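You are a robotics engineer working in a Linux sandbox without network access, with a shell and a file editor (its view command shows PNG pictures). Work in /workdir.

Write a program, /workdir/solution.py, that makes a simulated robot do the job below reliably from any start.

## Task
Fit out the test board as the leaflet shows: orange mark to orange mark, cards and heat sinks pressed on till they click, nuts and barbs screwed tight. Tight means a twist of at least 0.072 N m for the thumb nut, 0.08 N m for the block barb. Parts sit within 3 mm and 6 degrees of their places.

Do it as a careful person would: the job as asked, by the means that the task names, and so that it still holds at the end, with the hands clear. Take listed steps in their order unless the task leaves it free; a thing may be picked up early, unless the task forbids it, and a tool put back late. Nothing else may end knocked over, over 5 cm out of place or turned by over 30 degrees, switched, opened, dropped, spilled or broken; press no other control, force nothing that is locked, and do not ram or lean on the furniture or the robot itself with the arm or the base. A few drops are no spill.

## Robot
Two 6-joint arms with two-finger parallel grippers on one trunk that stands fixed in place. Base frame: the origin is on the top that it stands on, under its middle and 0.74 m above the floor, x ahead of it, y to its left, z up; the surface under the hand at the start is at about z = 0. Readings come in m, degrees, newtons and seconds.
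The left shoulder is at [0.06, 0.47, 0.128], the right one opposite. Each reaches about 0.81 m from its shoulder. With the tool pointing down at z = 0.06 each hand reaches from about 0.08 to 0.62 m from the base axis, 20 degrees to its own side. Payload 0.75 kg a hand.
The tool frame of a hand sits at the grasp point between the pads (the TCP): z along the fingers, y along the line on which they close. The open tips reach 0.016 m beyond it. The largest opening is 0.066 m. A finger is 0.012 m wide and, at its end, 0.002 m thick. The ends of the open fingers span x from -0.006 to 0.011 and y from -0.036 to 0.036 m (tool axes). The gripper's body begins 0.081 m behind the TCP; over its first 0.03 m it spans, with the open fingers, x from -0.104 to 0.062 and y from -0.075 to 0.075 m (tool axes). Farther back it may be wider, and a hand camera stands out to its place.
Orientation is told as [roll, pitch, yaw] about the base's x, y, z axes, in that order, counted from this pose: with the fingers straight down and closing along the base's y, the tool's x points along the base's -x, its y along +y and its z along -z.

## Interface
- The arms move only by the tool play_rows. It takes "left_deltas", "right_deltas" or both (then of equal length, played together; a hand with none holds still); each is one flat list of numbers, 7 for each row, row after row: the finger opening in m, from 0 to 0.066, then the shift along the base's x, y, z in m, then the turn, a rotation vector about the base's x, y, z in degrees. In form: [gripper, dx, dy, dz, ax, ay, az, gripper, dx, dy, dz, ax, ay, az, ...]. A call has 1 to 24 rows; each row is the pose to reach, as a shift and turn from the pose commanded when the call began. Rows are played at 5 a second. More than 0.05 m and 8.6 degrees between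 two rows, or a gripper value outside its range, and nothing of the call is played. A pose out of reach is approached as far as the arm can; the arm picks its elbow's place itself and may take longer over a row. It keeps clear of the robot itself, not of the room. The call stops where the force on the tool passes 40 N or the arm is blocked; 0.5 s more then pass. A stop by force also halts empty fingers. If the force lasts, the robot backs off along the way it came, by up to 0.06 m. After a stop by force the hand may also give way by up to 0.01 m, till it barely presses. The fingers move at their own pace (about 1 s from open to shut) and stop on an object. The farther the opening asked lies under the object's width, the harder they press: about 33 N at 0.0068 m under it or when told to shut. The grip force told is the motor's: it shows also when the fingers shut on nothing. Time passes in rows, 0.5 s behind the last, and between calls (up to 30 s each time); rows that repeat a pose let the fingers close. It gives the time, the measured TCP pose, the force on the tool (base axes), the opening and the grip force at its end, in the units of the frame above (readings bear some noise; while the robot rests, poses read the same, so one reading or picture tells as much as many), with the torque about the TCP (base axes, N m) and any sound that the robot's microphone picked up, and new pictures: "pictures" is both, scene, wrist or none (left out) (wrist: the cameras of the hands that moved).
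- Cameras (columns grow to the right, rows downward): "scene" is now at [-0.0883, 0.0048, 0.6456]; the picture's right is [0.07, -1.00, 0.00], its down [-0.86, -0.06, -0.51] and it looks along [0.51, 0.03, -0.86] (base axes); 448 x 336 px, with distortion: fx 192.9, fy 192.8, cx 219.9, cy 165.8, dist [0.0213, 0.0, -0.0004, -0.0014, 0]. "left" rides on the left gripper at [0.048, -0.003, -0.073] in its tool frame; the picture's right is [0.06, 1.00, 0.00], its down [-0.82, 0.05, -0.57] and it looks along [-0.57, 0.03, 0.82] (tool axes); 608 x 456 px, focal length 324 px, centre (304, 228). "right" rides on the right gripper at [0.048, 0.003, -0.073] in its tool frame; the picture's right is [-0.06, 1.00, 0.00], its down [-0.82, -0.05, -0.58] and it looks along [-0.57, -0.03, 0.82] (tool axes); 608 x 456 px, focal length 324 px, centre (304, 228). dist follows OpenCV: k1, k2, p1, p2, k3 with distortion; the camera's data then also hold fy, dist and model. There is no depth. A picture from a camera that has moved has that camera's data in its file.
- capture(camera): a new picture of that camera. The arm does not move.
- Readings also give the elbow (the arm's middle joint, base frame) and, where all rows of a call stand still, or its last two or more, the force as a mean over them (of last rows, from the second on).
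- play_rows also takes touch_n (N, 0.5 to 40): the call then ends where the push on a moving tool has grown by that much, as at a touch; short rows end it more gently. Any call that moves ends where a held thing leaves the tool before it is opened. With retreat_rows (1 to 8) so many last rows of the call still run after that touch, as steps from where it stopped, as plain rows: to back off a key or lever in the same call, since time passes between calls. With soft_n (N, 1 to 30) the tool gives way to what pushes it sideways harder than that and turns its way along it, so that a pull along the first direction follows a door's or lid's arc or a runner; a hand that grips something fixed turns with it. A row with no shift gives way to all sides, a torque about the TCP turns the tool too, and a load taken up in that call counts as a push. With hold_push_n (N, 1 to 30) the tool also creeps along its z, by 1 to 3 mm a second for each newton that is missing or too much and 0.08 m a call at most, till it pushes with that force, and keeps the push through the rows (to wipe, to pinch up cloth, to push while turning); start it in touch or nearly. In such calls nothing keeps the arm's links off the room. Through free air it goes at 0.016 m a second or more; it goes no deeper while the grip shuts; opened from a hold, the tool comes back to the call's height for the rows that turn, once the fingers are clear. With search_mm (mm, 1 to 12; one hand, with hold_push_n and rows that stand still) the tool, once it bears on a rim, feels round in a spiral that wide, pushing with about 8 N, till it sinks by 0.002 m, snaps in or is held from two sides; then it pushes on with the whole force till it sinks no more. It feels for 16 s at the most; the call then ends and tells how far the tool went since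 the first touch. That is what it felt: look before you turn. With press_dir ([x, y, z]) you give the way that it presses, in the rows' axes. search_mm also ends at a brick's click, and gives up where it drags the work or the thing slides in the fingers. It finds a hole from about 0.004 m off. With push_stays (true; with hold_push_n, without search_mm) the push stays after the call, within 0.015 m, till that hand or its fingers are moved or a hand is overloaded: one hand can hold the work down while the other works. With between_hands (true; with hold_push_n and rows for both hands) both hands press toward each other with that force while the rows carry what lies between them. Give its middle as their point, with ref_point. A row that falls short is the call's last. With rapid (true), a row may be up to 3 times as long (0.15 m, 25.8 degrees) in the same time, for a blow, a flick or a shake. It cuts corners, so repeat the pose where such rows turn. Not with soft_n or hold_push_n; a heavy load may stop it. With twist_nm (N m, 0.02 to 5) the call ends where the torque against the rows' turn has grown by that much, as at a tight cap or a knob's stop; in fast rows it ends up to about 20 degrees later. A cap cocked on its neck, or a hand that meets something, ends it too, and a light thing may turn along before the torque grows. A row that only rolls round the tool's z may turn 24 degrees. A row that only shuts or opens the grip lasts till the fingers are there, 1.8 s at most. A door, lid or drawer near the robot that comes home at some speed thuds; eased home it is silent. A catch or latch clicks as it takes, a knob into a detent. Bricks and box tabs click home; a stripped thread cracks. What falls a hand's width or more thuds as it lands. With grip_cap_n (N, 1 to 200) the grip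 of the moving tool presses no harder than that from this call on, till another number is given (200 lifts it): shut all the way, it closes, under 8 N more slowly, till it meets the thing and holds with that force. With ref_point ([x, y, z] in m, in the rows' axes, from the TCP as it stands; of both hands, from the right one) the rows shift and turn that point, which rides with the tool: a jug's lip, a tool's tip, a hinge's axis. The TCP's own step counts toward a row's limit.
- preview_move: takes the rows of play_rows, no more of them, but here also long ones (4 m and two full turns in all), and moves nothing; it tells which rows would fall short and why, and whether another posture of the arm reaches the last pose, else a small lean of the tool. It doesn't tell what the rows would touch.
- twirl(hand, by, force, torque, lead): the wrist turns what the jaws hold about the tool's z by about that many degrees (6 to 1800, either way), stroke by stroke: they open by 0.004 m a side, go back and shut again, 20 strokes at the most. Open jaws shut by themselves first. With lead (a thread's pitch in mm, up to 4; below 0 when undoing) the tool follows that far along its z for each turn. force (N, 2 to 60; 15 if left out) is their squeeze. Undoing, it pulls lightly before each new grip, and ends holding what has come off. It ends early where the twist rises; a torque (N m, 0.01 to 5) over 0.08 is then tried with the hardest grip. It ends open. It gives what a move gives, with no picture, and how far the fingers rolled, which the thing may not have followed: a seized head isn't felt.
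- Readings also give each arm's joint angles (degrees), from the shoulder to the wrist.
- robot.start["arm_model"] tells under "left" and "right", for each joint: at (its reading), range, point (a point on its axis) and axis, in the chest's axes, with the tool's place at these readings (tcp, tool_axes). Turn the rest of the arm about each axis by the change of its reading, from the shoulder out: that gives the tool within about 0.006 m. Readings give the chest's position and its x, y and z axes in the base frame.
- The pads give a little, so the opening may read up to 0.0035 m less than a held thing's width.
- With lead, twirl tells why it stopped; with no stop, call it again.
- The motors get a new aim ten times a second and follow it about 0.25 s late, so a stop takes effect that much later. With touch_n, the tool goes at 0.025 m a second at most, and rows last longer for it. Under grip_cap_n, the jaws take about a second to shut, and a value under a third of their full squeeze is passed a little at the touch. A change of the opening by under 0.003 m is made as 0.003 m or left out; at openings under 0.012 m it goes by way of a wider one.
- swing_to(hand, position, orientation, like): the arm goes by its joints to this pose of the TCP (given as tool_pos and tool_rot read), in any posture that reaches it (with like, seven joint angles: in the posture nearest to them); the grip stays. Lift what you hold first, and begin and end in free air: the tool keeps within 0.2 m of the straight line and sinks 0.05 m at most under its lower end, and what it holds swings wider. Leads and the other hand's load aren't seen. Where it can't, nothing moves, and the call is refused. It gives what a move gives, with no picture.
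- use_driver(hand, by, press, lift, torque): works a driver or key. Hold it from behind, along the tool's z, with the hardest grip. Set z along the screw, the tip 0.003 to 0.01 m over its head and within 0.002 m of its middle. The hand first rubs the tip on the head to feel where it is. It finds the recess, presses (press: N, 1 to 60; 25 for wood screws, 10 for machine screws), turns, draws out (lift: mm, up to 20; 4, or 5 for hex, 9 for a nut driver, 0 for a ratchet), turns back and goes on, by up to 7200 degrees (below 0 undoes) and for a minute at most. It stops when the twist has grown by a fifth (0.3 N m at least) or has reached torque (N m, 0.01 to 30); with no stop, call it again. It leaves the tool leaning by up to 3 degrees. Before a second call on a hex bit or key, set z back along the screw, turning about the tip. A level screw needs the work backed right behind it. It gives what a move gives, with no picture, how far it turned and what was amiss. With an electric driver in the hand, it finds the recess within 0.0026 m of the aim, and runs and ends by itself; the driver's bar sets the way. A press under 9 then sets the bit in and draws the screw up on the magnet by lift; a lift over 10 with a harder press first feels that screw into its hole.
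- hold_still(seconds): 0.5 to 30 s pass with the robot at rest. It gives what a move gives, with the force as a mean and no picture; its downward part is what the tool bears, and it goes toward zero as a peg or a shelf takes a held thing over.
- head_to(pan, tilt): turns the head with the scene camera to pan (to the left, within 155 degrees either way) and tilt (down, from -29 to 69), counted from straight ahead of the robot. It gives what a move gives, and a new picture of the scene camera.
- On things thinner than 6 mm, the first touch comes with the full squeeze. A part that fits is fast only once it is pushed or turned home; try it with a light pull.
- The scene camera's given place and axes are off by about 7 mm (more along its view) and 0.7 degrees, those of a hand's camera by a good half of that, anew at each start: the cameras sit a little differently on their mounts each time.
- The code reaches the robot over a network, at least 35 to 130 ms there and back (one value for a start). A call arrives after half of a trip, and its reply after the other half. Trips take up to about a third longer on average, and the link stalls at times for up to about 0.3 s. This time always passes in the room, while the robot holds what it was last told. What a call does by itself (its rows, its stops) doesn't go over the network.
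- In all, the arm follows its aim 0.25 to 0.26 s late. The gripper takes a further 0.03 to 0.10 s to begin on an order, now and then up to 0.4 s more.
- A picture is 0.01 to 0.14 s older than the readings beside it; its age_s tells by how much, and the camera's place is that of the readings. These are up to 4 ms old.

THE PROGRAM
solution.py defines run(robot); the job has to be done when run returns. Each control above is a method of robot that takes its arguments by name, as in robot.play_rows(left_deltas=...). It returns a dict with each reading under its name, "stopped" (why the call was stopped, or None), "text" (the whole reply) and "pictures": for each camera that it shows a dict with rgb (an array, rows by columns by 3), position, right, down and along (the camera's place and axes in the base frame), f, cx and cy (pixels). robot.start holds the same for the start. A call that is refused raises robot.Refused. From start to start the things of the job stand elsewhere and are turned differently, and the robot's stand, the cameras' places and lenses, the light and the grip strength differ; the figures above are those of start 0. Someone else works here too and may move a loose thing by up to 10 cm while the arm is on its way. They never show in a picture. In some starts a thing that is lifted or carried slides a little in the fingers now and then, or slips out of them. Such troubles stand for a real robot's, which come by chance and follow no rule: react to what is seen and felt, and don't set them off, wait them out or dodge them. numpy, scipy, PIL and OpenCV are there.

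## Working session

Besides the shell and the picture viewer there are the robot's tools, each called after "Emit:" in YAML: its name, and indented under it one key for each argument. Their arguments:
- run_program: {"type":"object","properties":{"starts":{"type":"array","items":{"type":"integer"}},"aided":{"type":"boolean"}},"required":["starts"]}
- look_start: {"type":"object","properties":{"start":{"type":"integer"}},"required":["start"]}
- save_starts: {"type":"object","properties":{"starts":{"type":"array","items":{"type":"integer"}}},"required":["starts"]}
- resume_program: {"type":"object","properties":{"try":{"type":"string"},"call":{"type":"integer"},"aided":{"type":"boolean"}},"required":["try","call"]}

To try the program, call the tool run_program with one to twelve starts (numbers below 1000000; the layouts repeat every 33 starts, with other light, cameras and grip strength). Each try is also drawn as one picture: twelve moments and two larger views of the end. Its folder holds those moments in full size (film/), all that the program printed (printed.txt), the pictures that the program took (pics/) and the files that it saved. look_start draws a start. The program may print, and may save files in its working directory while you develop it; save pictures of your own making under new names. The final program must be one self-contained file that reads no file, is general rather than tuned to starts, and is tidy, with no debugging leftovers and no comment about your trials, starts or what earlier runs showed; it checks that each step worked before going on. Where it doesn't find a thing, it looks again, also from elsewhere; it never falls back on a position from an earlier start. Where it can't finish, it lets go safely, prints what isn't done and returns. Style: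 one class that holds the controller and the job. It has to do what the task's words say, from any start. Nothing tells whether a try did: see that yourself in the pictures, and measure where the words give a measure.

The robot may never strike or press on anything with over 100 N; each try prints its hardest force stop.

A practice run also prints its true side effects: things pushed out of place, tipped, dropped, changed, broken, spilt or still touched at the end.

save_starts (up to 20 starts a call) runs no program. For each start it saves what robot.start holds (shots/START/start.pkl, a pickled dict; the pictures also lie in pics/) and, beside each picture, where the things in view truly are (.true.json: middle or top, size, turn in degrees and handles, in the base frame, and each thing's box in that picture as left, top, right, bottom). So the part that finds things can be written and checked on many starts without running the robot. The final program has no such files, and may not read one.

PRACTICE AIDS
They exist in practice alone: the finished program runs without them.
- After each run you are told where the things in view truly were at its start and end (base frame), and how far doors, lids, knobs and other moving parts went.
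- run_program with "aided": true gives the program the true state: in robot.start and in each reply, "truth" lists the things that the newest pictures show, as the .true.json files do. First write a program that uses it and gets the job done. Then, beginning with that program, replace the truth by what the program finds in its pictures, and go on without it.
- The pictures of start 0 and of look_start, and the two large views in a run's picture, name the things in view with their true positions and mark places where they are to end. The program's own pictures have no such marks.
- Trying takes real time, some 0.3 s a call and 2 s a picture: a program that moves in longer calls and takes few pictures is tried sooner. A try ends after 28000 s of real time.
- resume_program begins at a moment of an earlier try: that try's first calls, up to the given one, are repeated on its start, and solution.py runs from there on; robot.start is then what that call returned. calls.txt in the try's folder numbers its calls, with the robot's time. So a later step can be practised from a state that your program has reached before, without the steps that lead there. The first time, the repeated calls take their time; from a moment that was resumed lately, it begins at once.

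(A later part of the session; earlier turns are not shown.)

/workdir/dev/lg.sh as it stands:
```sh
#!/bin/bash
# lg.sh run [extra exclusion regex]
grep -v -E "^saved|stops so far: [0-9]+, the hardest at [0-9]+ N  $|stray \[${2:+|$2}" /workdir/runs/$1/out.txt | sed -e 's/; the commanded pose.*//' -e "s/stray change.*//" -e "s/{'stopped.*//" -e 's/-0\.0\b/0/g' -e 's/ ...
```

```bash
cd /workdir; cat src/80_handle.py src/20_pads.py dev/x_base.py
```

```text
    # -------------------------------------------------------------------------- taking and putting down

    def opening_at(self, arm, tool, width, part):
        """How far the fingers can open around a part, with the tool there."""
        wide = min(width + PLAY[1], 66)
        roomy = self.is_free(arm, joints_for(arm, tool)[None], 0, wide, part, alone=True)[0]
        return wide if roomy else min(width + PLAY[0], 66)

    def holds(self, arm):
        return arm.load is not None and -4 < arm.width - arm.load.kind.width[arm.grasp] < 2.5

    def holder(self, part):
        return next((arm for arm in self.arms if arm.load is part), None)

    def held_pose(self, arm):
        return self.tool(arm) @ arm.grip

    def shut(self, arm, squeeze):
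        self.set_fingers(arm, 0, grip_cap_n=squeeze)
        self.play(arm, [arm.q], touches=True)

    def take(self, arm, part, grasp):
        """Takes a part from where it rests, or from the other hand."""
        kind, width, giver = part.kind, part.kind.width[grasp], self.other(arm)
        tool = part.pose @ kind.grasps[grasp]
        opening = self.opening_at(arm, tool, width, part)
        self.set_fingers(arm, opening, grip_cap_n=200)
        self.travel(arm, joints_for(arm, backed(tool, STAND_OFF)), rest=2)
        view = self.look(arm)
        doubt = doubt_along(view.pose[:3, 3] - part.seen[:3, 3], 0.25, 1, 30 / kind.radius)
        seen, _, share = fit_edges(self.sights_of(part, [view]), part.seen, doubt, reaches=(6, 3, 2, 2))
        self.note('stand-off', part, gap(seen, part.seen), share)
        if share < 0.5 * part.share:
            raise Setback(f'the {kind.name} is not where it was')
        tool = frame((seen[:3, 3] - part.seen[:3, 3]) * (1, 1, giver.load is part)) @ tool
        self.slide(arm, backed(tool, 0.8 * STAND_OFF), backed(tool, 4), speed=12, rest=2)
        self.slide(arm, tool, speed=4, rest=2)
        self.note('arrived', part, gap(tool, self.tool(arm)))
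        if length(gap(tool, self.tool(arm))[:3]) > 5:
            raise Setback(f'the fingers do not get around the {kind.name}')
        self.settle(arm, tool, frame(TIP * Z), np.r_[1.1, 1.1, min(kind.half[2] / 5, 1), [2 * DEG] * 3], 6)
        miss = gap(invert(self.tool(arm)) @ tool, UPRIGHT) * (1, 0, 1, 0, 1, 0)
        self.note('settled', part, gap(tool, self.tool(arm)))
        self.shut(arm, kind.squeeze)
        arm.load, arm.grasp, arm.grip, arm.share = part, grasp, nudged(UPRIGHT, miss) @ invert(kind.grasps[grasp]), 0
        self.note('closed', part, arm.width - width, arm.squeeze)
        if not self.holds(arm):
            arm.load = None
            self.set_fingers(arm, opening)
            raise Setback(f'the fingers missed the {kind.name}')
        if giver.load is part:
            self.let_go(giver)
        else:
            self.slide(arm, raised(self.tool(arm), LIFT), speed=8, rest=2)
        self.check_grip(arm)

    def check_grip(self, arm):
        """Takes a picture, and finds in it where the part lies in the hand."""
        kind, view = arm.load.kind, self.look(arm)
        if not self.holds(arm):
            raise Setback(f'the {kind.name} has slipped out')
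        view = Record(**{**vars(view), 'pose': mount_frame(arm)})
        sights = [(kind.model, view, hand_bodies(UPRIGHT, kind.width[arm.grasp])[:2])]
        doubt = doubt_along(view.pose[:3, 3] - arm.grip[:3, 3], 0.25, 0.7, (1, 2, 1))
        grip, _, share = fit_edges(sights, arm.grip, doubt, reaches=(6, 3, 2, 2))
        self.note('grip', arm.load, gap(grip, arm.grip), share, gap(grip, invert(kind.grasps[arm.grasp])))
        if share < max(0.8 * arm.share, 0.35):
            starts = nudged(arm.grip, grid((-3, 0, 3), [0], (-3, 0, 3, 6), [0], np.radians([-8, 0, 8]), [0]))
            fits = [fit_edges(sights, start, doubt_of((3, 0.3, 2), (1, 8, 1)), reaches=(8, 4, 2, 2)) for start in starts]
            slid, _, better = max(fits, key=lambda fit: fit[2])
            self.note('slid?', arm.load, gap(slid, arm.grip), better)
            if better > 1.15 * share:
                grip, share = slid, better
        arm.grip, arm.share = grip, share

    def let_go(self, arm):
        """Opens the fingers and draws the hand back."""
        self.relax(arm)
        part, tool = arm.load, self.tool(arm)
        opening = self.opening_at(arm, tool, part.kind.width[arm.grasp], part)
        part.pose, arm.load = self.held_pose(arm), None
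        self.set_fingers(arm, opening)
        self.relax(arm)
        self.slide(arm, backed(tool, STAND_OFF), speed=10, rest=2)

    def put_down(self, arm, pose):
        part = arm.load
        self.travel(arm, joints_for(arm, raised(pose, LIFT) @ invert(arm.grip)), rest=2)
        self.check_grip(arm)
        tool = pose @ invert(arm.grip)
        self.slide(arm, raised(tool, 15), raised(tool, 4), speed=12, rest=2)
        self.slide(arm, raised(tool, -2.5), speed=3, rest=2, touches=True)
        self.note('put', part, gap(self.held_pose(arm), pose))
        self.let_go(arm)
        part.pose = pose

    def hand_over(self, arm, plan, costs):
        """Passes the part to the other hand at the best meeting place (costs: places x its grasps) that suits both."""
        part, taker, now = arm.load, self.other(arm), arm.q
        for place, grasp in np.transpose(np.unravel_index(np.argsort(costs, None)[:200], costs.shape)):
            if not np.isfinite(costs[place, grasp]):
                break
            given, taken = plan.air[place] @ invert(arm.grip), plan.air[place] @ part.kind.grasps[grasp]
            clear = True
            for arm.q in joints_for(arm, np.array([backed(given, STAND_OFF), given])):
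                clear &= self.is_free(taker, joints_for(taker, np.array([taken, backed(taken, STAND_OFF)])), 0,
                                      part.kind.width[grasp] + PLAY[1], part).all()
            goal, arm.q = arm.q, now
            if clear:
                self.travel(arm, goal, rest=2)
                self.check_grip(arm)
                part.pose = part.seen = self.held_pose(arm)
                part.share = 0.4
                return self.take(taker, part, grasp)
        raise Setback(f'the hands cannot pass the {part.kind.name}')

    def move_on(self, arm, plan):
        """Takes the held part to its seat if the grip allows that, else to the best stop on the way there."""
        part, kind, side = arm.load, arm.load.kind, int(arm is self.arms[1])
        width, seats = kind.width[arm.grasp], self.free_seats(kind)
        poses = kind.seats[seats, None] @ spins_of(kind)
        costs = self.reach_costs(arm, poses @ invert(arm.grip), width, part, kind.entry + 25)
        if kind.way == 'screw':
            costs += np.abs(joints_for(arm, poses @ invert(arm.grip))[..., 5] + 0.9 * STROKE)
        if kind.fits[arm.grasp] and np.isfinite(costs).any() and not plan.aside:
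            seat, spin = np.unravel_index(np.argmin(costs), costs.shape)
            return self.fit(arm, seats[seat], poses[seat, spin])
        plan = plan if len(plan.table) else self.plan(part, True)
        on_table = self.reach_costs(arm, plan.table @ invert(arm.grip), width, part, LIFT) + np.minimum(plan.from_table, 20)
        if len(plan.air):
            in_air = self.reach_costs(arm, plan.air @ invert(arm.grip), width, part, 0)[:, None] + plan.from_air[1 - side]
            in_air[:, ~self.hands_agree(kind, invert(arm.grip), width)] = np.inf
            if in_air.min() < on_table.min():
                return self.hand_over(arm, plan, in_air)
        if not np.isfinite(on_table).any():
            raise Setback(f'there is no place for the {kind.name}')
        return self.put_down(arm, plan.table[np.argmin(on_table)])

    def pick_up(self, part, aside):
        """Takes a resting part in the way that gets it fitted best. Gives the plan for that, or None if there is no way."""
        kind, place = part.kind, part.pose[:3, 3]
        cost, arm, grasp, plan = self.best_grasp(part, aside)
        near = joints_for(arm, part.pose @ kind.grasps[grasp]) if np.isfinite(cost) else None
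        if not self.examine(part, self.nearest_arms(place) if near is None else [arm, self.other(arm)], near):
            self.note('not found', part)
            self.parts, self.missed_at = [other for other in self.parts if other is not part], place
            raise Setback(f'the {kind.name} is not where it was')
        if part.kind is not kind:
            raise Setback(f'that is a {part.kind.name}, not a {kind.name}')
        cost, arm, grasp, plan = self.best_grasp(part, aside)
        self.note('examined', part, part.share, gap(part.seen, part.pose), cost, arm.name, grasp)
        if not np.isfinite(cost):
            return None
        self.take(arm, part, grasp)
        return plan


# ------------------------------------------------------------------------------------ the board and the room

BOARD_TOP = 14.8
# x, y of the solder pads in the board's print; the cameras find their place by them.
PADS = np.array("""
-78.6 -101.8 -79.5 -98.4 -79.5 -95.9 -76.0 -26.3 -79.7 7.6 -77.5 16.5 -78.3 55.8 -76.0 63.7 -76.6 66.1 -73.6 -88.6
-72.1 -72.4 -72.1 -69.6 -73.3 -57.1 -65.2 -45.5 -65.2 -39.6 -66.2 -32.2 -72.8 63.9 -71.0 68.1 -59.7 -96.0 -62.7 -89.5
-58.6 -73.0 -55.9 -73.0 -64.2 -61.8 -55.4 -56.1 -63.0 -26.7 -56.5 -22.5 -59.5 -15.4 -56.3 8.4 -52.0 -90.7 -46.2 -60.2
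-51.4 -45.4 -48.8 -40.7 -46.4 -17.8 -51.8 31.3 -48.3 33.9 -51.2 66.9 -41.4 -116.6 -37.4 -110.1 -38.9 -92.4 -43.2 -92.4
-42.8 -58.4 -36.2 -39.6 -42.7 -34.7 -43.0 -28.9 -35.7 -28.9 -35.6 -21.4 -40.4 -20.5 -37.4 -14.7 -42.7 4.0 -42.1 23.3
-41.8 28.9 -36.7 39.3 -36.9 64.0 -43.3 67.0 -37.3 89.5 -32.2 -69.1 -29.6 -69.1 -28.3 -55.2 -25.7 -55.2 -31.2 -45.1
-30.9 -39.6 -30.8 -5.5 -28.5 -2.9 -31.3 -2.9 -26.7 1.0 -28.0 16.5 -26.9 48.2 -29.3 66.4 -19.6 -117.4 -22.2 -117.4
-18.7 -66.4 -20.9 -59.5 -18.0 -43.6 -17.6 -38.7 -15.6 31.6 -19.9 50.5 -21.8 52.4 -24.4 52.5 -19.5 66.0 -12.5 -71.9
-14.5 -65.5 -14.6 -59.2 -8.4 -59.1 -10.8 -54.3 -7.7 -41.7 -9.4 -40.0 -10.5 -23.4 -9.7 25.8 -10.9 31.4 -9.8 54.5 -11.5
59.0 -14.5 63.4 -12.8 69.7 -3.8 -109.7 -3.6 -94.3 -1.3 -90.5 -3.7 -73.1 -0.6 -69.2 1.3 -33.5 4.0 -33.5 2.7 -29.8 -4.9
35.0 3.6 44.0 2.6 91.1 -3.0 91.1 5.7 -117.2 5.7 -69.4 13.2 -30.4 14.6 -23.9 8.5 -23.4 6.4 23.5 14.2 36.5 9.8 41.0 7.0
51.1 7.0 53.6 24.5 -59.7 24.2 -48.9 17.9 -34.8 23.8 -24.3 23.7 49.0 19.8 50.0 19.8 52.7 18.9 59.7 21.6 59.7 32.4 -97.1
26.7 -68.5 28.0 -35.9 34.1 -34.4 26.4 -24.3 34.5 17.7 33.1 35.1 31.0 41.3 34.4 63.6 31.5 69.6 31.4 72.3 38.6 -119.5
36.8 -34.4 40.9 -8.7 38.8 -3.1 38.7 -0.4 42.6 0.6 42.9 24.6 41.5 29.4 41.5 32.1 36.3 36.1 39.7 40.7 36.2 41.4 40.7
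43.7 41.5 89.5 51.3 -117.8 53.2 -89.8 53.2 -87.1 47.3 -86.9 54.6 -72.7 48.0 -66.1 50.7 -66.1 48.7 13.2 49.0 31.3 46.4
31.3 51.0 35.5 53.9 64.4 50.1 89.1 57.2 -88.6 64.0 -70.2 59.5 -61.7 64.4 -61.6 56.9 -48.7 63.7 -31.0 56.1 -30.8 55.6
-26.0 55.8 -23.4 63.6 -23.2 59.8 1.9 64.4 4.2 63.9 33.4 63.9 36.0 57.8 65.0 57.7 69.4 62.2 73.5 64.8 97.2 69.5 -58.1
70.1 -45.9 67.4 -45.9 72.6 -34.9 72.6 -32.4 70.3 63.5 68.6 92.8 82.2 -98.1 81.4 -65.6 79.4 -31.2 80.2 32.4 80.2 35.0
78.9 62.6 76.6 92.8 89.0 -102.9 86.6 -31.4 89.4 -25.6 94.7 -24.8 93.2 -0.6 88.9 4.5 89.0 6.9 85.7 9.8 101.9 -79.3
102.0 -76.4 98.4 -25.5 95.8 -0.6 98.9 1.5 104.2 8.6 95.5 86.3 98.0 89.6 98.0 92.1 113.1 -100.8 111.6 -86.9 114.3 -61.6
112.6 -31.5 112.6 -28.8 108.2 -27.8 110.3 -22.1 107.6 -22.1 110.0 8.6 110.0 14.4 106.0 69.1 112.3 71.3 112.4 77.1
110.4 104.7 121.2 -65.5 121.5 -25.3 116.8 -4.3 119.2 9.7 116.6 9.8 121.1 13.8 119.6 24.0 115.7 30.3 119.9 31.3 115.7
33.0 122.3 41.3 116.7 41.6 118.7 57.8 118.8 60.5 118.1 71.3 118.1 77.1 126.3 -94.2 129.7 -88.9 133.5 -70.7 128.2 -62.2
133.0 -56.5 130.8 -53.7 131.8 -43.3 125.6 22.8 125.4 30.3 127.1 37.2 132.7 64.3 125.6 72.6 131.2 73.9 129.6 86.1 132.3
86.1 125.5 105.2 136.0 -101.7 142.4 -82.5 137.8 77.5 141.8 84.0 143.4 91.3 139.0 107.7
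""".split(), float).reshape(-1, 2)
import sys,time,pickle,os,traceback,re; sys.path.insert(0,'/workdir/dev')
from job import *
np.set_printoptions(precision=2,suppress=True,linewidth=190)
KIND={k.name:k for k in KINDS}
def plain(bodies):
    names={id(m):n for n,m in dict(F1=FINGERS[1],F0=FINGERS[-1],PALM=PALM,FORE=FORE,UPPER=UPPER).items()}; names.update({id(k.model):k.name for k in KINDS})
    return [(names[id(m)],T) for m,T in bodies]
def fmt(x):
    if isinstance(x,np.ndarray) and x.shape==(6,): return '[%.1f %.1f %.1f | %.1f %.1f %.1f]'%(*x[:3],*x[3:]/DEG)
    if isinstance(x,np.ndarray): return str(x.round(1))
    return '%.2f'%x if isinstance(x,(float,np.floating)) else str(x)
class Logged(Job):
    def __init__(s,robot):
        sys.stdout=open('out.txt','w',buffering=1); os.makedirs('w',exist_ok=True)
        s.n=0; s.tag=''; s.things={}; s.moves=[]; s.views=[]; s.t0=time.time(); super().__init__(robot); s.heed(robot.start)
        s.start_no=int(re.search(r'start(\d+)',os.getcwd()).group(1))
    def heed(s,r):
        s.truth=r.get('truth') or []
        for t in s.truth:
            c=np.array(t['centre'])*1000
            for k in list(s.things):
                if k[0]==t['name'] and length(c-k[1:])<5: del s.things[k]
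            s.things[(t['name'],*c)]=t
    def shift(s): return np.r_[np.round((s.base[:2,3]-(-303,-25))/50)*50+(-303,-25),0]
    def true_near(s,part,place=None):
        place=part.pose[:3,3] if place is None else place
        c=[(np.array(t['centre'])*1000+s.shift(),t) for t in s.truth if t['name']==part.kind.name]
        if not c: return ''
        p,t=min(c,key=lambda c:length(c[0]-place)); return 'true %s yaw %s tilt %s'%(p.round(),t.get('yaw'),t.get('tilt'))
    def note(s,what,part,*a):
        print('%4d'%s.n,what,*[fmt(x) for x in a], ('%s at %s up %s %s'%(part.kind.name,part.pose[:3,3].round(1),part.pose[2,:3].round(2),s.true_near(part))) if what in('examined','verified','doubtful','not found') else '', ' '.join('%.2f'%f.value for f in getattr(part,'fits',[])) if what in('examined','doubtful','not found') else '')
    def call(s,control,**a):
        r=super().call(control,**a); s.n+=1; s.heed(r)
        extra=[l for l in r['text'].split('\n') if l and not l.startswith(('t:','left_','right_','chest','head pan','left joints','right joints','truth','stops so far'))]
        if control not in('capture','head_to') and extra: print('    ',s.n,control,'|'.join(extra)[:420],'| stopped:' if r.get('stopped') else '',r.get('stopped') or '')
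        return r
    def play(s,arm,rows,opening=None,touches=False,**o):
        q0,l0=arm.q,arm.aim; ok=super().play(arm,rows,opening,touches,**o); s.moves.append((s.n,arm.name,q0,l0,np.array(rows),arm.q,arm.aim,np.r_[arm.force,arm.torque],ok,{**o,'touches':touches})); return ok
    def shoot(s,cam):
        v=super().shoot(cam); v.n=s.n; cv2.imwrite('w/%03d.png'%s.n,v.rgb[:,:,::-1]); return v
    def place_view(s,v):
        v=super().place_view(v); a=v.arm
        if not hasattr(v,'tag'): v.tag,v.truth=s.tag,s.truth
        pickle.dump(dict(n=v.n,tag=v.tag,arm=a.name,q=v.q,pose=v.pose,tool=v.tool,width=v.width,f=v.f,fix=v.fix,truth=v.truth,blockers=plain(v.blockers),cover=plain(v.cover),
            mount=mount_frame(a),load=a.load and (a.load.kind.name,a.grasp,a.grip),parts=[(p.kind.name,p.pose,p.seat) for p in s.parts]),open('w/%03d.pkl'%v.n,'wb'))
        return v
    def save(s,name='state.pkl'):
        ix=lambda p:None if p is None else [i for i,q in enumerate(s.parts) if q is p][0]
        pickle.dump(dict(n=s.n,arms=[{**vars(a),'load':ix(a.load)} for a in s.arms],base=s.base,moves=s.moves if name=='state.pkl' else [],things=s.things,leaflet=s.leaflet,blanks=[(k.name,p) for k,p in s.blanks],
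            parts=[{**{k:v for k,v in vars(p).items() if k not in('views','fits')},'kind':p.kind.name} for p in s.parts]),open(name,'wb'))
        print('saved',name,s.n,'calls',round(time.time()-s.t0),'s real',round(time.process_time(),1),'s cpu, t',s.reply.get('t'))
    def mark(s): s.save('w/at%d.pk'%s.n)
    def restore(s,name):
        st=pickle.load(open(name,'rb')); s.parts=[Record(**{**p,'kind':KIND[p['kind']]}) for p in st['parts']]
        s.arms=[Record(**{**a,'load':None if a['load'] is None else s.parts[a['load']]}) for a in st['arms']]
        s.base,s.leaflet,s.n=st['base'],st['leaflet'],st['n']; s.blanks=[(KIND[k],p) for k,p in st['blanks']]; s.furnish(); s.read(s.robot.start)
    def fit(s,arm,seat,pose): s.mark(); return super().fit(arm,seat,pose)
    def add(s,kind): print('=====',kind.name,'t',s.reply.get('t')); s.mark(); return super().add(kind)
    def hand_over(s,arm,*a): print('     hand over from',arm.name); return super().hand_over(arm,*a)
    def search(s,kind): print('     search',kind.name,s.missed_at.round()); return super().search(kind)
    def take(s,arm,part,grasp):
        T=part.pose@part.kind.grasps[grasp]; print('     take',part.kind.name,arm.name,grasp,'lean %.0f'%np.degrees(np.arccos(np.clip(-T[2,2],-1,1))),'w',part.kind.width[grasp],'fits',part.kind.fits[grasp]); return super().take(arm,part,grasp)
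    def job(s,todo=None,fresh=True):
        try:
            if fresh: s.start_up(); print('missing',[(k.name,s.missing(k)) for k in KINDS if s.missing(k)],'t',s.reply.get('t'))
            for kind in ([KINDS[k] for k in todo] if todo else [k for k in KINDS for _ in s.free_seats(k)]):
                try: s.add(kind)
                except Setback as e:
                    print('GAVE UP',e); s.stand_down()
                    if kind.name in('water block','mounting spring'): break
            s.stand_down(); print('LEFT',[(k.name,len(s.free_seats(k))) for k in KINDS if s.free_seats(k)])
        except Exception: print(traceback.format_exc())
        finally: s.save()
```

```bash
cd /workdir; cat src/24_parts.py; cat dev/tools.py
```

```text
# ------------------------------------------------------------------------------------ the parts

UPRIGHT, UPSIDE_DOWN = np.eye(4), about(Y, np.pi)
ON_SIDE, ON_OTHER_SIDE = about(Y, np.pi / 2), about(Y, -np.pi / 2)
LEANS = (30, 38, 45, 52, 60, 90)


def jaws(spot, across, width, depth, leans=(0,), inward=-Z, fits=0, cost=0.0, off=PAD_MIDDLE):
    """Grasps that close across a spot of a part, with the tips reaching that deep beyond it.

    The hand comes from inward, leaning about the closing line by each of the leans (degrees), to either side
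    and with its camera on either side. A grasp that leans by no more than fits serves for fitting the part."""
    return [Record(tool=facing(about(unit(across), lean * DEG)[:3, :3] @ inward, flip * np.asarray(across), spot)
                   @ frame((-off, 0, depth - TIP)), width=width, fits=abs(lean) <= fits, cost=cost + abs(lean) / 90)
            for lean in {sign * lean for lean in leans for sign in (1, -1)} for flip in (1, -1)]


def spun(grasps):
    """The grasps at each twelfth of a half turn about a round part's axis."""
    return [Record(**{**vars(grasp), 'tool': about(Z, k * np.pi / 12) @ grasp.tool})
            for grasp in grasps for k in range(12)]


def kind(name, pieces, grasps, seats, rests, way, entry, lodged=0.0, folds=2, leans=(), homes=(), squeeze=200, **traits):
    """A kind of part, described as it sits on the board with its foot at the origin; its frame lies at its middle.

    entry, lodged: how high over its seat it is at the first touch, and when it waits to be pressed or screwed home.
    folds: how often it looks alike in a turn about z (0: round). homes: its places in a rack."""
    corners = np.vstack([piece.corners for piece in pieces])
    middle = frame((corners.min(0) + corners.max(0)) / 2)
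    model = build(placed(invert(middle), pieces), float(np.clip(length(np.ptp(corners, axis=0)) / 40, 1, 3)))
    grasps = [grasp for grasp in grasps if not touching(
        carry(invert(middle) @ grasp.tool, hand_points(grasp.width + 2)[0]), -0.3, [(model, UPRIGHT)]).any()]
    columns = {key: np.array([getattr(grasp, key) for grasp in grasps]) for key in ('tool', 'width', 'fits', 'cost')}
    bulk = frame(model.skin[:, :3].mean(0))
    return Record(name=name, model=model, seats=frame(np.array(seats, float)) @ middle, rests=np.array(rests), way=way,
                  entry=entry, lodged=lodged, folds=folds, leans=leans, squeeze=squeeze, foot=-middle[:3, 3],
                  half=model.corners.max(0), radius=length(model.corners).max(), outline=outline_points(model, 9),
                  twins=bulk @ turn(np.pi * np.eye(3)) @ invert(bulk),
                  homes=(frame(np.reshape(homes, (-1, 1, 3))) @ about(Z, [0, np.pi])).reshape(-1, 4, 4),
                  grasps=invert(middle) @ columns.pop('tool'), **columns, **traits)


def heat_sink(name, width, long, height, fins, colour, seat):
    ears = [piece for y in (-1, 1) for piece in ring(11, 4.6, (0, 2.7), (0, y * (long / 2 + 5)), colour)]
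    pieces = [box(width, long, (0, 2.8), colour), *ears, *[
        box((x - 0.75, x + 0.75), long, (2, height), colour) for x in np.linspace(-1, 1, fins) * (width - 1.5) / 2]]
    grasps = jaws((0, 0, height / 2), X, width, height / 2 - 3, (0, 15, 30), fits=30)
    grasps += jaws((0, 0, height / 2), X, width, 4, (45, 135, 180), fits=-1, cost=1)
    if long < 60:
        grasps += jaws((0, 0, height / 2 + 2), Y, long, 3.5, (0, *LEANS), fits=-1, cost=0.5)
    grasps += [grasp for x in (-1, 1) for grasp in jaws((0, 0, height / 2), Z, height, 4, (0, 30), x * X, -1, 2)]
    return kind(name, pieces, grasps, [seat], [UPRIGHT, ON_SIDE, UPSIDE_DOWN], 'press', 7, 1.7)


def processor():
    pieces = [box(45, 37.5, (0, 1.1), 'green'), box(38.5, 32.2, (0.5, 4.1), 'grey'),
              mark([(-18.5, 15.4, 4.1), (-5.8, 15.4, 4.1), (-18.5, 2.7, 4.1)], Z, 'orange')]
    grasps = jaws((0, 0, 4.1), Y, 32.2, 2.1) + jaws((0, 0, 4.1), X, 38.5, 2.1, cost=0.1)
    return kind('processor', pieces, grasps, [(0, 0, 17.8)], [UPRIGHT, UPSIDE_DOWN], 'lay', 2, folds=1, squeeze=20,
                leans=turn(14 * DEG * np.array([X, -X, Y, -Y])))


def water_block():
    pieces = [rounded_box(52.2, 70.4, (5, 20), 3, 'grey'), box(52, 70, (0, 5.1), 'orange'),
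              patch(42, 8, 20.9, colour='blue')]
    for y in (-22, 22):
        pieces += ring(20.7, 11.4, (19, 27.6), (0, y))[:2]
    for x, y in STUDS:
        pieces += ring(14, 5.1, (4.9, 7.5), (x, y), 'grey')
        pieces += placed(about(Z, np.arctan2(y, x)), [box((20, 54), 9.2, (4.9, 7.5), 'grey')])
    grasps = jaws((0, 0, 13), X, 52.2, 7, (0, 15, 30), fits=30) + jaws((0, 0, 10), X, 52.2, 4, (180,), cost=1)
    return kind('water block', pieces, grasps, [(0, 0, 21.9)], [UPRIGHT, UPSIDE_DOWN], 'lay', 26.8)


def round_grasps(width, height, depth, fits):
    """Along the axis, centred for twirling, and aslant or crosswise for standing the part up."""
    return spun(jaws((0, 0, height), Y, width, depth, (0,), off=0)
                + jaws((0, 0, height), Y, width, 3.5, (20, *LEANS, 135, 180), fits=fits, cost=0.5))


def spring():
    pieces = [*ring(12, 5, (16.8, 18), colour='grey')[:2], *ring(12, 5, (0, 1.2), colour='grey')[::2],
              drum(10.3, (0.5, 17.5), colour='grey')]
    return kind('mounting spring', pieces, round_grasps(12, 9, 5, 20), [(x, y, 29.4) for x, y in STUDS],
                [UPRIGHT, ON_SIDE], 'lay', 24.2, folds=0)


def thumb_nut():
    pieces = [*ring(17.6, 4.8, (5, 16), colour='grey')[:2], *ring(11.6, 4.8, (0, 5.1), colour='grey')[::2]]
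    return kind('thumb nut', pieces, round_grasps(17.6, 10.5, 7.5, 0), [(x, y, 46.7) for x, y in STUDS],
                [UPRIGHT, ON_SIDE, UPSIDE_DOWN], 'screw', 7, 4.1, folds=0, pitch=0.7, torque=0.072)


def barb():
    pieces = [drum(12.6, (0, 5.5), colour='gold'), drum(20, (4.7, 15.8), colour='gold'),
              solid(np.vstack([circle(12.6, 15), circle(12.6, 24.5), circle(10.2, 29)]), 'gold'),
              mark(circle(9.2, 29), Z), mark(circle(9.6, 0), -Z)]
    return kind('block barb', pieces, round_grasps(20, 10.2, 3.5, 0), [(0, y, 46) for y in (22, -22)],
                [UPRIGHT, ON_SIDE], 'screw', 3.5, 3, folds=0, pitch=1.3, torque=0.08)


def memory_stick():
    pieces = [box((-46, 63), 6.6, (7, 36), 'grey'), box((-63, -46.1), 6.8, (7, 36), 'orange'),
              box(133.4, 1.3, (0, 31), 'dark'), *[patch((x - 0.8, x + 0.8), 6.6, 36) for x in np.linspace(-36, 53, 10)]]
    grasps = [grasp for x in (0, -20, 20) for grasp in jaws((x, 0, 28), Y, 6.8, 7, (0, 15, 30), fits=30, cost=abs(x) / 15)]
    grasps += [grasp for x in (-52, 52) for grasp in jaws((x, 0, 27), Y, 6.8, 6, (0, 25, 50, 90), fits=-1, cost=0.5)]
    grasps += [grasp for x in (-40, 0, 40) for y in (-1, 1) for grasp in jaws((x, 0, 18), Z, 36, 2, (0,), y * Y, -1, 1)]
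    return kind('memory stick', pieces, grasps, [(0, y, 16.8) for y in MEMORY_ROWS],
                [about(X, np.pi / 2), about(X, -np.pi / 2)], 'press', 13, 4.2, folds=1,
                homes=[(-8, y, 22) for y in RACK_ROWS])


def graphics_card():
    face = frame((0, 0, 39.3), np.array([Y, -Z, -X]).T)
    fans = [mark(circle(size, 15.7, (y, 0)), Z, colour) for y in (-34, 34) for size, colour in ((42, 'dark'), (14, None))]
    pieces = [box(1.6, 150, (13.9, 64), 'dark'), box(1.6, 85, (7.9, 14.4), 'dark'), box(1.6, 85, (0, 8), 'gold'),
              *placed(face, [rounded_box(141.6, 49.2, (0.7, 15.7), 2, 'red'), *fans])]
    grasps = [grasp for y in (0, -20, 20)
              for grasp in jaws((-7.45, y, 54), X, 16.5, 9, (0, 15, 30), fits=30, cost=abs(y) / 15)]
    grasps += [grasp for y in (-55, 55) for grasp in jaws((-7.45, y, 50), X, 16.5, 9, (0, 45, 90), fits=-1, cost=1)]
    grasps += [grasp for y in (-53, 53) for x in (-1, 1)
               for grasp in jaws((-7.45, y, 39), Z, 50, 6, (0, 20), x * X, -1, 1)]
    return kind('graphics card', pieces, grasps, [(134, 10, 16)], [ON_OTHER_SIDE, ON_SIDE], 'press', 13.7, 3, folds=1,
                homes=[(125, 260, 36)], leans=about(Y, np.radians([-60, -30, 0, 30, 60, -120, 120])))


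# In the leaflet's order.
KINDS = [processor(), heat_sink('long heat sink', 22, 70, 13, 6, 'grey', (92, 45, 16.5)),
         heat_sink('square heat sink', 32, 32, 15, 9, 'gold', (92, -48, 16.5)),
         heat_sink('narrow heat sink', 14, 48, 20, 4, 'blue', (-68, 0, 16.5)),
         water_block(), spring(), thumb_nut(), barb(), memory_stick(), graphics_card()]
SMALL_KINDS = [kind for kind in KINDS if not kind.folds]
LARGE_KINDS = [KINDS[k] for k in (9, 4, 8, 3, 2, 1, 0)]


def rivals_of(kind):
    """The kinds that may be taken for this one from afar."""
    return [kind] if kind.folds else SMALL_KINDS


def at_home(kind, poses):
    """At which of the poses the part stands in a groove of its rack."""
    return (length(poses[:, None, :3, 3] - kind.homes[:, :3, 3]) < 6).any(1) & (poses[:, 2, 2] > 0.985)


def spins_of(kind):
    """The turns about its z axis that leave a part as it was."""
    count = kind.folds or 24
    return about(Z, np.arange(count) * 2 * np.pi / count)


def levelled(kind, pose):
    """The pose, with a round part's y axis level; and that set straight on its nearest rest."""
    if not kind.folds:
        pose = facing(pose[:3, 2], np.cross(Z, pose[:3, 2]) + 0.3 * Y * (abs(pose[2, 2]) > 0.98), pose[:3, 3])
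        pose = pose @ about(Z, np.pi * (pose[2, 0] > 0.5))
    ups = np.vstack([kind.rests[:, 2, :3], -kind.rests[:, 2, :3], Z]) @ pose[:3, :3].T
    up = ups[np.argmax(ups[:, 2])]
    return pose, nudged(pose, np.r_[0, 0, 0, unit(np.cross(up, Z)) * np.arccos(min(up[2], 1))])
import sys,time,pickle,os,glob; sys.path.insert(0,'/workdir/dev')
from job import *
np.set_printoptions(precision=2,suppress=True,linewidth=190)
MODELS=dict(F1=FINGERS[1],F0=FINGERS[-1],PALM=PALM,FORE=FORE,UPPER=UPPER,**{k.name:k.model for k in KINDS}); KIND={k.name:k for k in KINDS}
def load(run,tag=None,ns=None,state='state.pkl'):
    d=glob.glob(f'/workdir/runs/{run}')[0]; st=pickle.load(open(d+'/'+state,'rb')); arms={a['name']:Record(**a) for a in st['arms']}; V=[]
    for f in sorted(glob.glob(d+'/w/*.pkl'),key=lambda f:int(os.path.basename(f)[:-4])):
        if ns is not None and int(os.path.basename(f)[:-4]) not in ns: continue
        m=pickle.load(open(f,'rb'))
        if tag is not None and m['tag'] not in ([tag] if isinstance(tag,str) else tag): continue
        v=Record(**m); v.rgb=cv2.imread(f[:-3]+'png')[:,:,::-1].copy(); v.centre=np.array([303.5,227.5]); v.arm=arms[m['arm']]; v.run=run
        v.blockers=[(MODELS[n],T) for n,T in v.blockers]; v.cover=[(MODELS[n],T) for n,T in v.cover]
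        V.append(v)
    st=Record(**st); st.arms=list(arms.values()); st.dir=d
    st.shift=np.r_[np.round((st.base[:2,3]-(-303,-25))/50)*50+(-303,-25),0]
    return V,st
def truth(st):
    return [(k[0],np.array(k[1:])+st.shift,t.get('yaw',t.get('turn')),t) for k,t in st.things.items()]
def dummy(st):
    j=Job.__new__(Job); j.random=np.random.default_rng(0); j.arms=st.arms; j.base=st.base; j.parts=[]; j.leaflet=st.leaflet; j.maps={}
    for a in j.arms: a.load=None
    j.furnish(); return j
def vis(model,T,v,others=()):
    E=model.edges; eye=(invert(T)@v.pose)[:3,3]; d=unit(eye-E[:,:3]); a,b=(d*E[:,6:9]).sum(1),(d*E[:,9:12]).sum(1)
    k=np.nonzero(np.where(E[:,12]>0,a*b<0,np.maximum(a,b)>0.1))[0]
    return k[~hidden_by(model,eye,E[k,:3])]
def crop(v,items,centre,half,size=380,gamma=0.8,upright=True):
    """virtual camera aimed at centre, showing +-half mm, z up; items=[(model,T)]"""
    c=np.array(centre,float); d=c-v.pose[:3,3]; P=facing(d,-Z if abs(unit(d)[2])<0.97 else -X,v.pose[:3,3]); f=size/2/half*length(d)
    w=Record(pose=P,f=f,centre=np.array([size/2,size/2])); K=lambda u:np.array([[u.f,0,u.centre[0]],[0,u.f,u.centre[1]],[0,0,1]])
    im=cv2.warpPerspective(v.rgb,K(v)@v.pose[:3,:3].T@P[:3,:3]@np.linalg.inv(K(w)),(size,size),flags=cv2.INTER_CUBIC|cv2.WARP_INVERSE_MAP)
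    im=(255*(im/255.)**gamma).astype(np.uint8)
    for m,T,*col in items:
        k=vis(m,T,v)
        for p in project(w,carry(T,m.edges[k,:3]))[0]:
            if np.abs(p).max()<1e4: cv2.circle(im,(int(p[0]*4),int(p[1]*4)),4,col[0] if col else (255,0,255),-1,cv2.LINE_AA,2)
    cv2.putText(im,str(getattr(v,'n','')),(2,12),0,0.4,(255,255,0),1); return im
def ortho(v,T,xr,yr,z,res=0.15,gamma=0.8,tick=10):
    """plane z of frame T; image x = T.x to the right, image y = T.y up"""
    w=Record(pose=invert(T)@v.pose,f=v.f,centre=v.centre); sh=(int((xr[1]-xr[0])/res),int((yr[1]-yr[0])/res))
    im=from_above(w,v.rgb,(xr[0],yr[0]),sh,res,z); im=np.ascontiguousarray((255*(im/255.)**gamma).astype(np.uint8).transpose(1,0,2)[::-1])
    return ticks(im,xr,yr,res,tick)
def ticks(im,xr,yr,res,tick):
    for x in np.arange(np.ceil(xr[0]/tick)*tick,xr[1],tick):
        for y in np.arange(np.ceil(yr[0]/tick)*tick,yr[1],tick):
            p=(int((x-xr[0])/res),int(im.shape[0]-1-(y-yr[0])/res)); cv2.drawMarker(im,p,(255,0,255) if x==0 or y==0 else (0,255,255),cv2.MARKER_CROSS,5,1)
            if y-tick<yr[0]: cv2.putText(im,'%d'%x,(p[0]-8,im.shape[0]-3),0,0.33,(255,0,0),1)
            if x-tick<xr[0]: cv2.putText(im,'%d'%y,(0,p[1]+3),0,0.33,(255,0,0),1)
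    return im
def sheet(ims,cols,out='a'):
    H=max(i.shape[0] for i in ims);W=max(i.shape[1] for i in ims); ims=[np.pad(i,((0,H-i.shape[0]),(0,W-i.shape[1]),(0,0))) for i in ims]
    while len(ims)%cols: ims.append(np.zeros_like(ims[0]))
    cv2.imwrite(f'/workdir/v/{out}.png',np.vstack([np.hstack(ims[k:k+cols]) for k in range(0,len(ims),cols)])[:,:,::-1])
def flow(ims,width,out='a'):
    rows=[[]]
    for i in ims:
        if rows[-1] and sum(j.shape[1] for j in rows[-1])+i.shape[1]>width: rows.append([])
        rows[-1].append(i)
    R=[]
    for r in rows:
        H=max(i.shape[0] for i in r); a=np.hstack([np.pad(i,((0,H-i.shape[0]),(0,0),(0,0))) for i in r]); R.append(np.pad(a,((0,0),(0,max(0,width-a.shape[1])),(0,0))))
    cv2.imwrite(f'/workdir/v/{out}.png',np.vstack(R)[:,:,::-1])
def thing(st,name,near=None):
    c=[(carry(st.base,np.array([k[1:]]))[0],t) for k,t in st.things.items() if k[0]==name]
    return min(c,key=lambda c:length(c[0]-near)) if near is not None else c[0]
def aim(V):
    """point where the views' aim rays meet"""
    A=np.zeros((3,3));b=np.zeros(3)
    for v in V: r=v.pose[:3,:3]@unit((0,110-228,324)); M=np.eye(3)-np.outer(r,r); A+=M; b+=M@v.pose[:3,3]
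    return np.linalg.solve(A,b)
def share(model,T,V,blockers=(),w=0.6):
    a=b=0
    for v in V:
        P,px,n,s=edges_in_view(model,T,v,blockers(v) if callable(blockers) else blockers)
        if len(P):
            o,st=edge_profiles(v,px,n,3); a+=s@(st*np.exp(-0.5*(o/w)**2)).max(1); b+=s.sum()
    return a/max(b,1)
def fingermask(v):
    return []
def dims(make,P,sets,free=None,rounds=3,span=1.2,doubt=None,step=1.5,blockers=()):
    """sets=[[T,views]]; coordinate search on the edge share"""
    P=dict(P)
    for r in range(rounds):
        m=build(make(Record(**P)),step)
        if doubt is not None:
            for s in sets: s[0]=fit_edges([(m,v,blockers(v) if callable(blockers) else blockers) for v in s[1]],s[0],doubt,reaches=(6,3,2) if r==0 else (2,2))[0]
        for k in (free or P):
            xs=P[k]+np.linspace(-1,1,7)*span*0.55**r
            sc=[np.mean([share(m,s[0],s[1],blockers,0.9 if r==0 else 0.6) for s in sets]) for m in (build(make(Record(**{**P,k:x})),step) for x in xs)]
            i=int(np.argmax(sc)); x=xs[i]
            if 0<i<6: x+=(xs[1]-xs[0])*(sc[i+1]-sc[i-1])/(4*sc[i]-2*sc[i+1]-2*sc[i-1]+1e-12)
            P[k]=round(float(x),2)
    m=build(make(Record(**P)),step); print(P,'share',[round(share(m,s[0],s[1],blockers),2) for s in sets]); return P,m
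```

```bash
cd /workdir; dev/lg.sh 022_start0 'arrived|settled|stand-off' | head -150
```

```text
 96 doubtful True graphics card at [195.5 236.7 8.6] up [ 1. -0. 0.] 0.99
 100 doubtful False thumb nut at [-116.4 23. 8.6] up [-0.99 0.08 -0.1 ] true [-110. 22. 8.] yaw 87.0 tilt 90 0.58 0.62 0.34
 105 doubtful True block barb at [ 13.8 -299.2 14. ] up [-1. -0. 0.01] true [ 14. -299. 14.] yaw -47.0 tilt 90 0.37 0.36 0.79
 109 doubtful False mounting spring at [ -84.5 -175.2 10.3] up [-0.97 -0.08 -0.22] true [-134. -160. 9.] yaw 48.0 tilt 0 0.35 0.38 0.33
 113 doubtful False mounting spring at [168.5 323.3 5.2] up [-0.99 -0.08 -0.08] true [ 127. -176. 9.] yaw -143.0 tilt 0 0.41 0.47 0.24
 117 doubtful False thumb nut at [164.5 339. 10.3] up [-0.96 -0. -0.28] true [-110. 22. 8.] yaw 87.0 tilt 90 0.44 0.46 0.21
 121 doubtful False thumb nut at [ 142. -136.2 10.4] up [-0.98 0.05 0.17] true [-110. 22. 8.] yaw 87.0 tilt 90 0.44 0.52 0.30
 126 doubtful False thumb nut at [-86.1 132.7 10.7] up [-0.99 0.16 -0.02] true [-110. 22. 8.] yaw 87.0 tilt 90 0.53 0.55 0.31
 130 doubtful False thumb nut at [141.5 126.7 18. ] up [0.2 0.01 0.98] true [-110. 22. 8.] yaw 87.0 tilt 90 0.52 0.47 0.29
 134 doubtful False thumb nut at [ 60.4 -340.8 14.2] up [-0.95 0.25 -0.21] true [-235. -336. 8.] yaw -9.0 tilt 0 0.44 0.41 0.19
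 139 doubtful False mounting spring at [ -86.5 -132.1 7. ] up [ 0.98 -0.15 0.1 ] true [-134. -160. 9.] yaw 48.0 tilt 0 0.45 0.50 0.21
 140 play_rows left hand out of reach, approached as far as the arm can: row 9 (row 9: the arm would meet the robot's body; short by 0.004 m and 1.0 degrees) 
 144 doubtful False mounting spring at [-350.9 351.6 8.3] up [0.99 0.05 0.16] true [-153. -61. 9.] yaw 117.0 tilt 0 0.36 0.37 0.14
 148 doubtful False block barb at [ -63.1 -270.2 14. ] up [ 0.98 0.19 -0.05] true [ 14. -299. 14.] yaw -47.0 tilt 90 0.30 0.28 0.38
missing [('thumb nut', 1)] t None
===== processor t None
 152 examined 0.73 [0 0 0 | 0 0 0] 0.02 right 0 processor at [ -60.2 -208.1 16. ] up [ 0. -0. 1.] true [ -60. -208. 16.] yaw 0 tilt 0 1.28
 take processor right 0 lean 0 w 32.2 fits True
 159 closed 0.00 17.50 
 161 grip [0.1 0 0.2 | -0.3 0 0.1] 0.65 [0.4 0 -0.1 | -0.3 -0.1 0.1] 
 164 grip [0.1 -0.1 -0.5 | -0.8 -0.1 -0.1] 0.53 [0.5 -0.1 -0.6 | -1.1 -0.1 0] 
 166 aimed True 2 [0.3 0.7 4.7 | 0.7 -0.2 0] 
 167 dipped [0.5 -0.2 0.1 | 0.3 0.1 0] [-0.9 0. 4.9] 
 176 verified [0.2 0.1 0.3 | 0.2 -0.7 -0.2] 0.64 proud 0.68 processor at [ 0.2 0.1 20.2] up [0.01 0. 1. ] true [ 0. 0. 20.] yaw -90.0 tilt 0 
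===== water block t None
 180 examined 0.48 [0 0 -0.2 | 0 0 0] 0.01 right 1 water block at [ 113.2 -260.9 13.8] up [-0. -0. 1.] true [ 113. -261. 14.] yaw -174.0 tilt 0 0.98
 take water block right 1 lean 0 w 52.2 fits True
 188 closed 1.40 32.30 
 190 grip [0.5 -0.1 -0.5 | 0.2 -0.1 0.4] 0.44 [0.3 -0.1 0.3 | 0.2 0 0.4] 
 193 grip [0.1 0 -0.1 | 0.1 0.2 0.1] 0.43 [0.4 0 0.2 | 0.2 0.2 0.5] 
 205 aimed False 12 [-0.1 -0.9 26.7 | 0.4 0.2 0] 
 206 dipped [-0.2 -0.9 24.0 | 0.3 0.3 -0.1] [-1.5 -4.8 -3. ] 
 207 lowered [-0.4 -0.9 1.0 | 0.6 0.1 0] [-1.9 -1.8 1.5] 
 217 verified [-0.6 -0.5 0.2 | -0.1 0.2 0] 0.48 proud 0.42 water block at [-0.6 -0.5 35.9] up [-0. -0. 1.] true [-1. -1. 36.] yaw -90.0 tilt 0 
===== mounting spring t None
 223 examined 0.47 [0 0 0.3 | 0 0 0] 1.53 right 190 mounting spring at [-153.1 -60.7 9.1] up [0.01 0. 1. ] true [-153. -61. 9.] yaw 117.0 tilt 0 0.87 0.85 0.34
 take mounting spring right 190 lean 20 w 12 fits True
 230 closed -1.10 33.50 
 232 grip [-0.2 -0.1 -0.2 | 0.3 0.8 0.1] 0.58 [0.4 -0.1 0.1 | 0.3 0.7 0.1] 
 235 grip [0.1 0 -0.3 | -0.1 0.4 0] 0.60 [0.5 -0.1 -0.2 | 0.2 1.1 0.1] 
 247 aimed False 12 [0.4 0.7 29.3 | 0.1 -0.4 3.3] 
 248 dipped [0.1 -0.1 18.6 | -0.9 0.2 3.2] [-7.5 -9.6 -1.8] 
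 249 lowered [0.5 0.4 0.6 | -0.5 0.1 3.3] [ 0.5 -2. 6.6] 
 258 verified [0 0.1 0.1 | -0.5 0.7 0] 0.52 proud 0.14 mounting spring at [44. 40.1 38.5] up [-0.01 -0.01 1. ] true [44. 40. 39.] yaw 91.0 tilt 0 
===== thumb nut t None
 search thumb nut [0. 0. 0.]
 276 doubtful False thumb nut at [-107.7 30.6 9.2] up [-0.17 -0.19 0.97] true [-110. 22. 8.] yaw 87.0 tilt 90 0.60 0.64 0.29
 280 doubtful False thumb nut at [129.8 17.8 31.8] up [-0.13 0.08 0.99] true [-110. 22. 8.] yaw 87.0 tilt 90 0.48 0.49 0.27
 284 doubtful False mounting spring at [-76.1 116.9 27.2] up [-0.06 -0.04 1. ] true [-156. 14. 9.] yaw -166.0 tilt 0 0.50 0.51 0.26
 288 doubtful False mounting spring at [-44.4 69.8 27.2] up [ 0.97 0.19 -0.16] true [44. 40. 39.] yaw 91.0 tilt 0 0.39 0.36 0.33
 293 doubtful False mounting spring at [-18.9 -64.1 21.3] up [0.03 0.31 0.95] true [44. 40. 39.] yaw 91.0 tilt 0 0.49 0.45 0.28
 298 doubtful False mounting spring at [-0.7 89.8 22. ] up [ 0.22 -0.07 0.97] true [44. 40. 39.] yaw 91.0 tilt 0 0.54 0.48 0.26
 302 doubtful False thumb nut at [139.4 26.4 29.8] up [-0.42 -0.01 0.91] true [-110. 22. 8.] yaw 87.0 tilt 90 0.46 0.53 0.25
 307 doubtful False mounting spring at [ 60.1 -29. 20.6] up [ 0.02 0.38 -0.92] true [44. 40. 39.] yaw 91.0 tilt 0 0.41 0.37 0.24
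 312 doubtful False mounting spring at [37.3 69.2 20.8] up [ 0.96 -0.27 0.09] true [44. 40. 39.] yaw 91.0 tilt 0 0.63 0.64 0.34
 316 doubtful False mounting spring at [129.4 31.5 31.4] up [0.08 0. 1. ] true [44. 40. 39.] yaw 91.0 tilt 0 0.45 0.55 0.21
 321 doubtful False thumb nut at [-42.9 -28.2 20.6] up [ 0.12 -0.03 -0.99] true [-110. 22. 8.] yaw 87.0 tilt 90 0.40 0.35 0.27
 326 doubtful False mounting spring at [114.1 77.4 16.9] up [-0.88 -0.45 0.17] true [44. 40. 39.] yaw 91.0 tilt 0 0.33 0.26 0.19
 375 doubtful False thumb nut at [155.1 171.3 8.3] up [ 0.98 0.1 -0.17] true [-110. 22. 8.] yaw 87.0 tilt 90 0.44 0.40 0.31
 379 doubtful False thumb nut at [165. 451.3 11. ] up [1. 0.01 0.07] true [-110. 22. 8.] yaw 87.0 tilt 90 0.49 0.47 0.42
 383 doubtful False thumb nut at [ 153.4 -130.6 14.5] up [ 1. -0.02 0.02] true [-110. 22. 8.] yaw 87.0 tilt 90 0.51 0.50 0.36
 383 doubtful False thumb nut at [-349. 569.6 9.6] up [-0.9 -0.06 -0.44] true [-110. 22. 8.] yaw 87.0 tilt 90 0.04 0.04 0.04
 387 doubtful False block barb at [ -46.7 -206. 14.8] up [ 0.97 -0.2 -0.11] true [ 14. -299. 14.] yaw -47.0 tilt 90 0.29 0.38 0.26
 391 doubtful False block barb at [ -55.4 -317.8 24.8] up [-0.15 -0.11 0.98] true [ 14. -299. 14.] yaw -47.0 tilt 90 0.30 0.32 0.40
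 396 doubtful False thumb nut at [-110.1 22.4 8.8] up [-1. -0. 0.] true [-110. 22. 8.] yaw 87.0 tilt 90 0.62 0.86 0.29
 396 doubtful False mounting spring at [-363.4 569.4 5.8] up [-0.99 -0.14 0.08] true [-156. 14. 9.] yaw -166.0 tilt 0 0.04 0.04 0.04
 448 doubtful True thumb nut at [-110.1 22.5 8.8] up [-1. -0. -0.] true [-110. 22. 8.] yaw 87.0 tilt 90 0.66 0.77 0.38
 453 examined 0.46 [0 0 -0.1 | 0 0 0] 4.50 right 191 thumb nut at [-166.7 -122.9 8. ] up [-0. 0.01 1. ] true [-167. -123. 8.] yaw 3.0 tilt 0 0.54 0.98 0.39
 take thumb nut right 191 lean 20 w 17.6 fits False
 460 closed -1.20 32.90 
 462 grip [0 0 0.5 | -0.1 4.9 -0.3] 0.55 [-0.1 0 0.5 | -0.1 4.9 -0.3] 
 464 grip [-0.1 0.1 0.4 | -0.1 0.9 -0.1] 0.50 [-0.1 0.1 0.9 | -0.2 5.8 -0.4] 
 466 put [0.4 1.7 -0.3 | 0.4 0.1 -0.1] 
 475 examined 0.53 [0 0 0.2 | 0 0 0] 0.00 right 5 thumb nut at [ 132.3 -219.9 8. ] up [0.01 0. 1. ] true [ 133. -220. 8.] yaw 23.0 tilt 0 0.56 1.05 0.37
 take thumb nut right 5 lean 0 w 17.6 fits True
 485 closed -0.90 33.60 
 487 grip [0.4 0 0.4 | 0.2 3.9 -0.1] 0.49 [0.5 0 -0.1 | 0.2 4.0 -0.1] 
 490 grip [-0.5 0.1 0.1 | 0.9 -1.9 -0.1] 0.47 [0 0.1 0 | 1.1 2.1 -0.1] 
 502 aimed False 12 [1.1 1.2 11.3 | 0.5 -0.2 1.2] 
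 503 dipped [0.5 -0.1 4.9 | -0.3 0.3 1.1] [-3.8 -6. 1. ] 
 506 stroke True 286.14 3.54 [-0. -0. 0.] [1.3 1.4 2.4] 16.10 
 508 regrip [1.8 2.1 3.3 | -1.6 1.9 0] 
 512 stroke True 299.00 2.96 [-0. 0. 0.] [2.2 3.1 6.3] 16.40 
 514 regrip [0.4 -2.1 0.2 | 0.1 0.6 0] 
 518 stroke True 299.83 2.38 [ 0.1 -0.1 0. ] [-3.9 -6.7 -2.8] 17.40 
 520 regrip [0.7 0 3.3 | 0.5 0.5 0] 
 524 stroke True 299.70 1.80 [0.2 0. 0. ] [-1.6 -2. -0.1] 16.10 
 526 regrip [0.8 1.0 1.9 | 0.5 0.8 0] 
 532 stroke True 299.55 1.21 [-0.2 0.1 0. ] [0.6 0.3 0.3] 17.40 
 534 regrip [1.6 1.6 2.6 | 0.8 0.8 0] 
 538 stroke True 299.03 0.63 [-0.1 0.1 0. ] [1.4 2.6 0.5] 16.10 
 540 regrip [1.5 1.4 2.4 | 0.3 -0.3 0] 
 544 stroke True 299.03 0.05 [0.1 0. 0.1] [-0.8 -2.6 -0.1] 17.00 
 546 regrip [1.2 0.6 3.8 | 0.2 0.1 0] 
 551 play_rows stopped in row 8 (right hand): the torque grew by the amount asked
 551 stroke False 117.22 -0.18 [-0.1 0.1 -0. ] [-2.2 -1.7 0.8] 16.40 
 553 regrip [1.4 3.8 19.5 | 0.5 1.7 0] 
 561 play_rows stopped in row 3 (right hand): the held thing left the tool
 561 tighten True 7.91 [ 0. -0.1 0. ] [ 1.3 1.6 -2. ] 0.00 
 571 verified [-0.2 -0.3 0.3 | -1.1 2.8 0] 0.59 proud 0.29 thumb nut at [ 43.8 -40.3 55. ] up [0.01 0.05 1. ] true [ 44. -40. 55.] yaw 161.0 tilt 0 
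LEFT [('long heat sink', 1), ('square heat sink', 1), ('narrow heat sink', 1), ('mounting spring', 3), ('thumb nut', 3), ('block barb', 2), ('memory stick', 4), ('graphics card', 1)]
```

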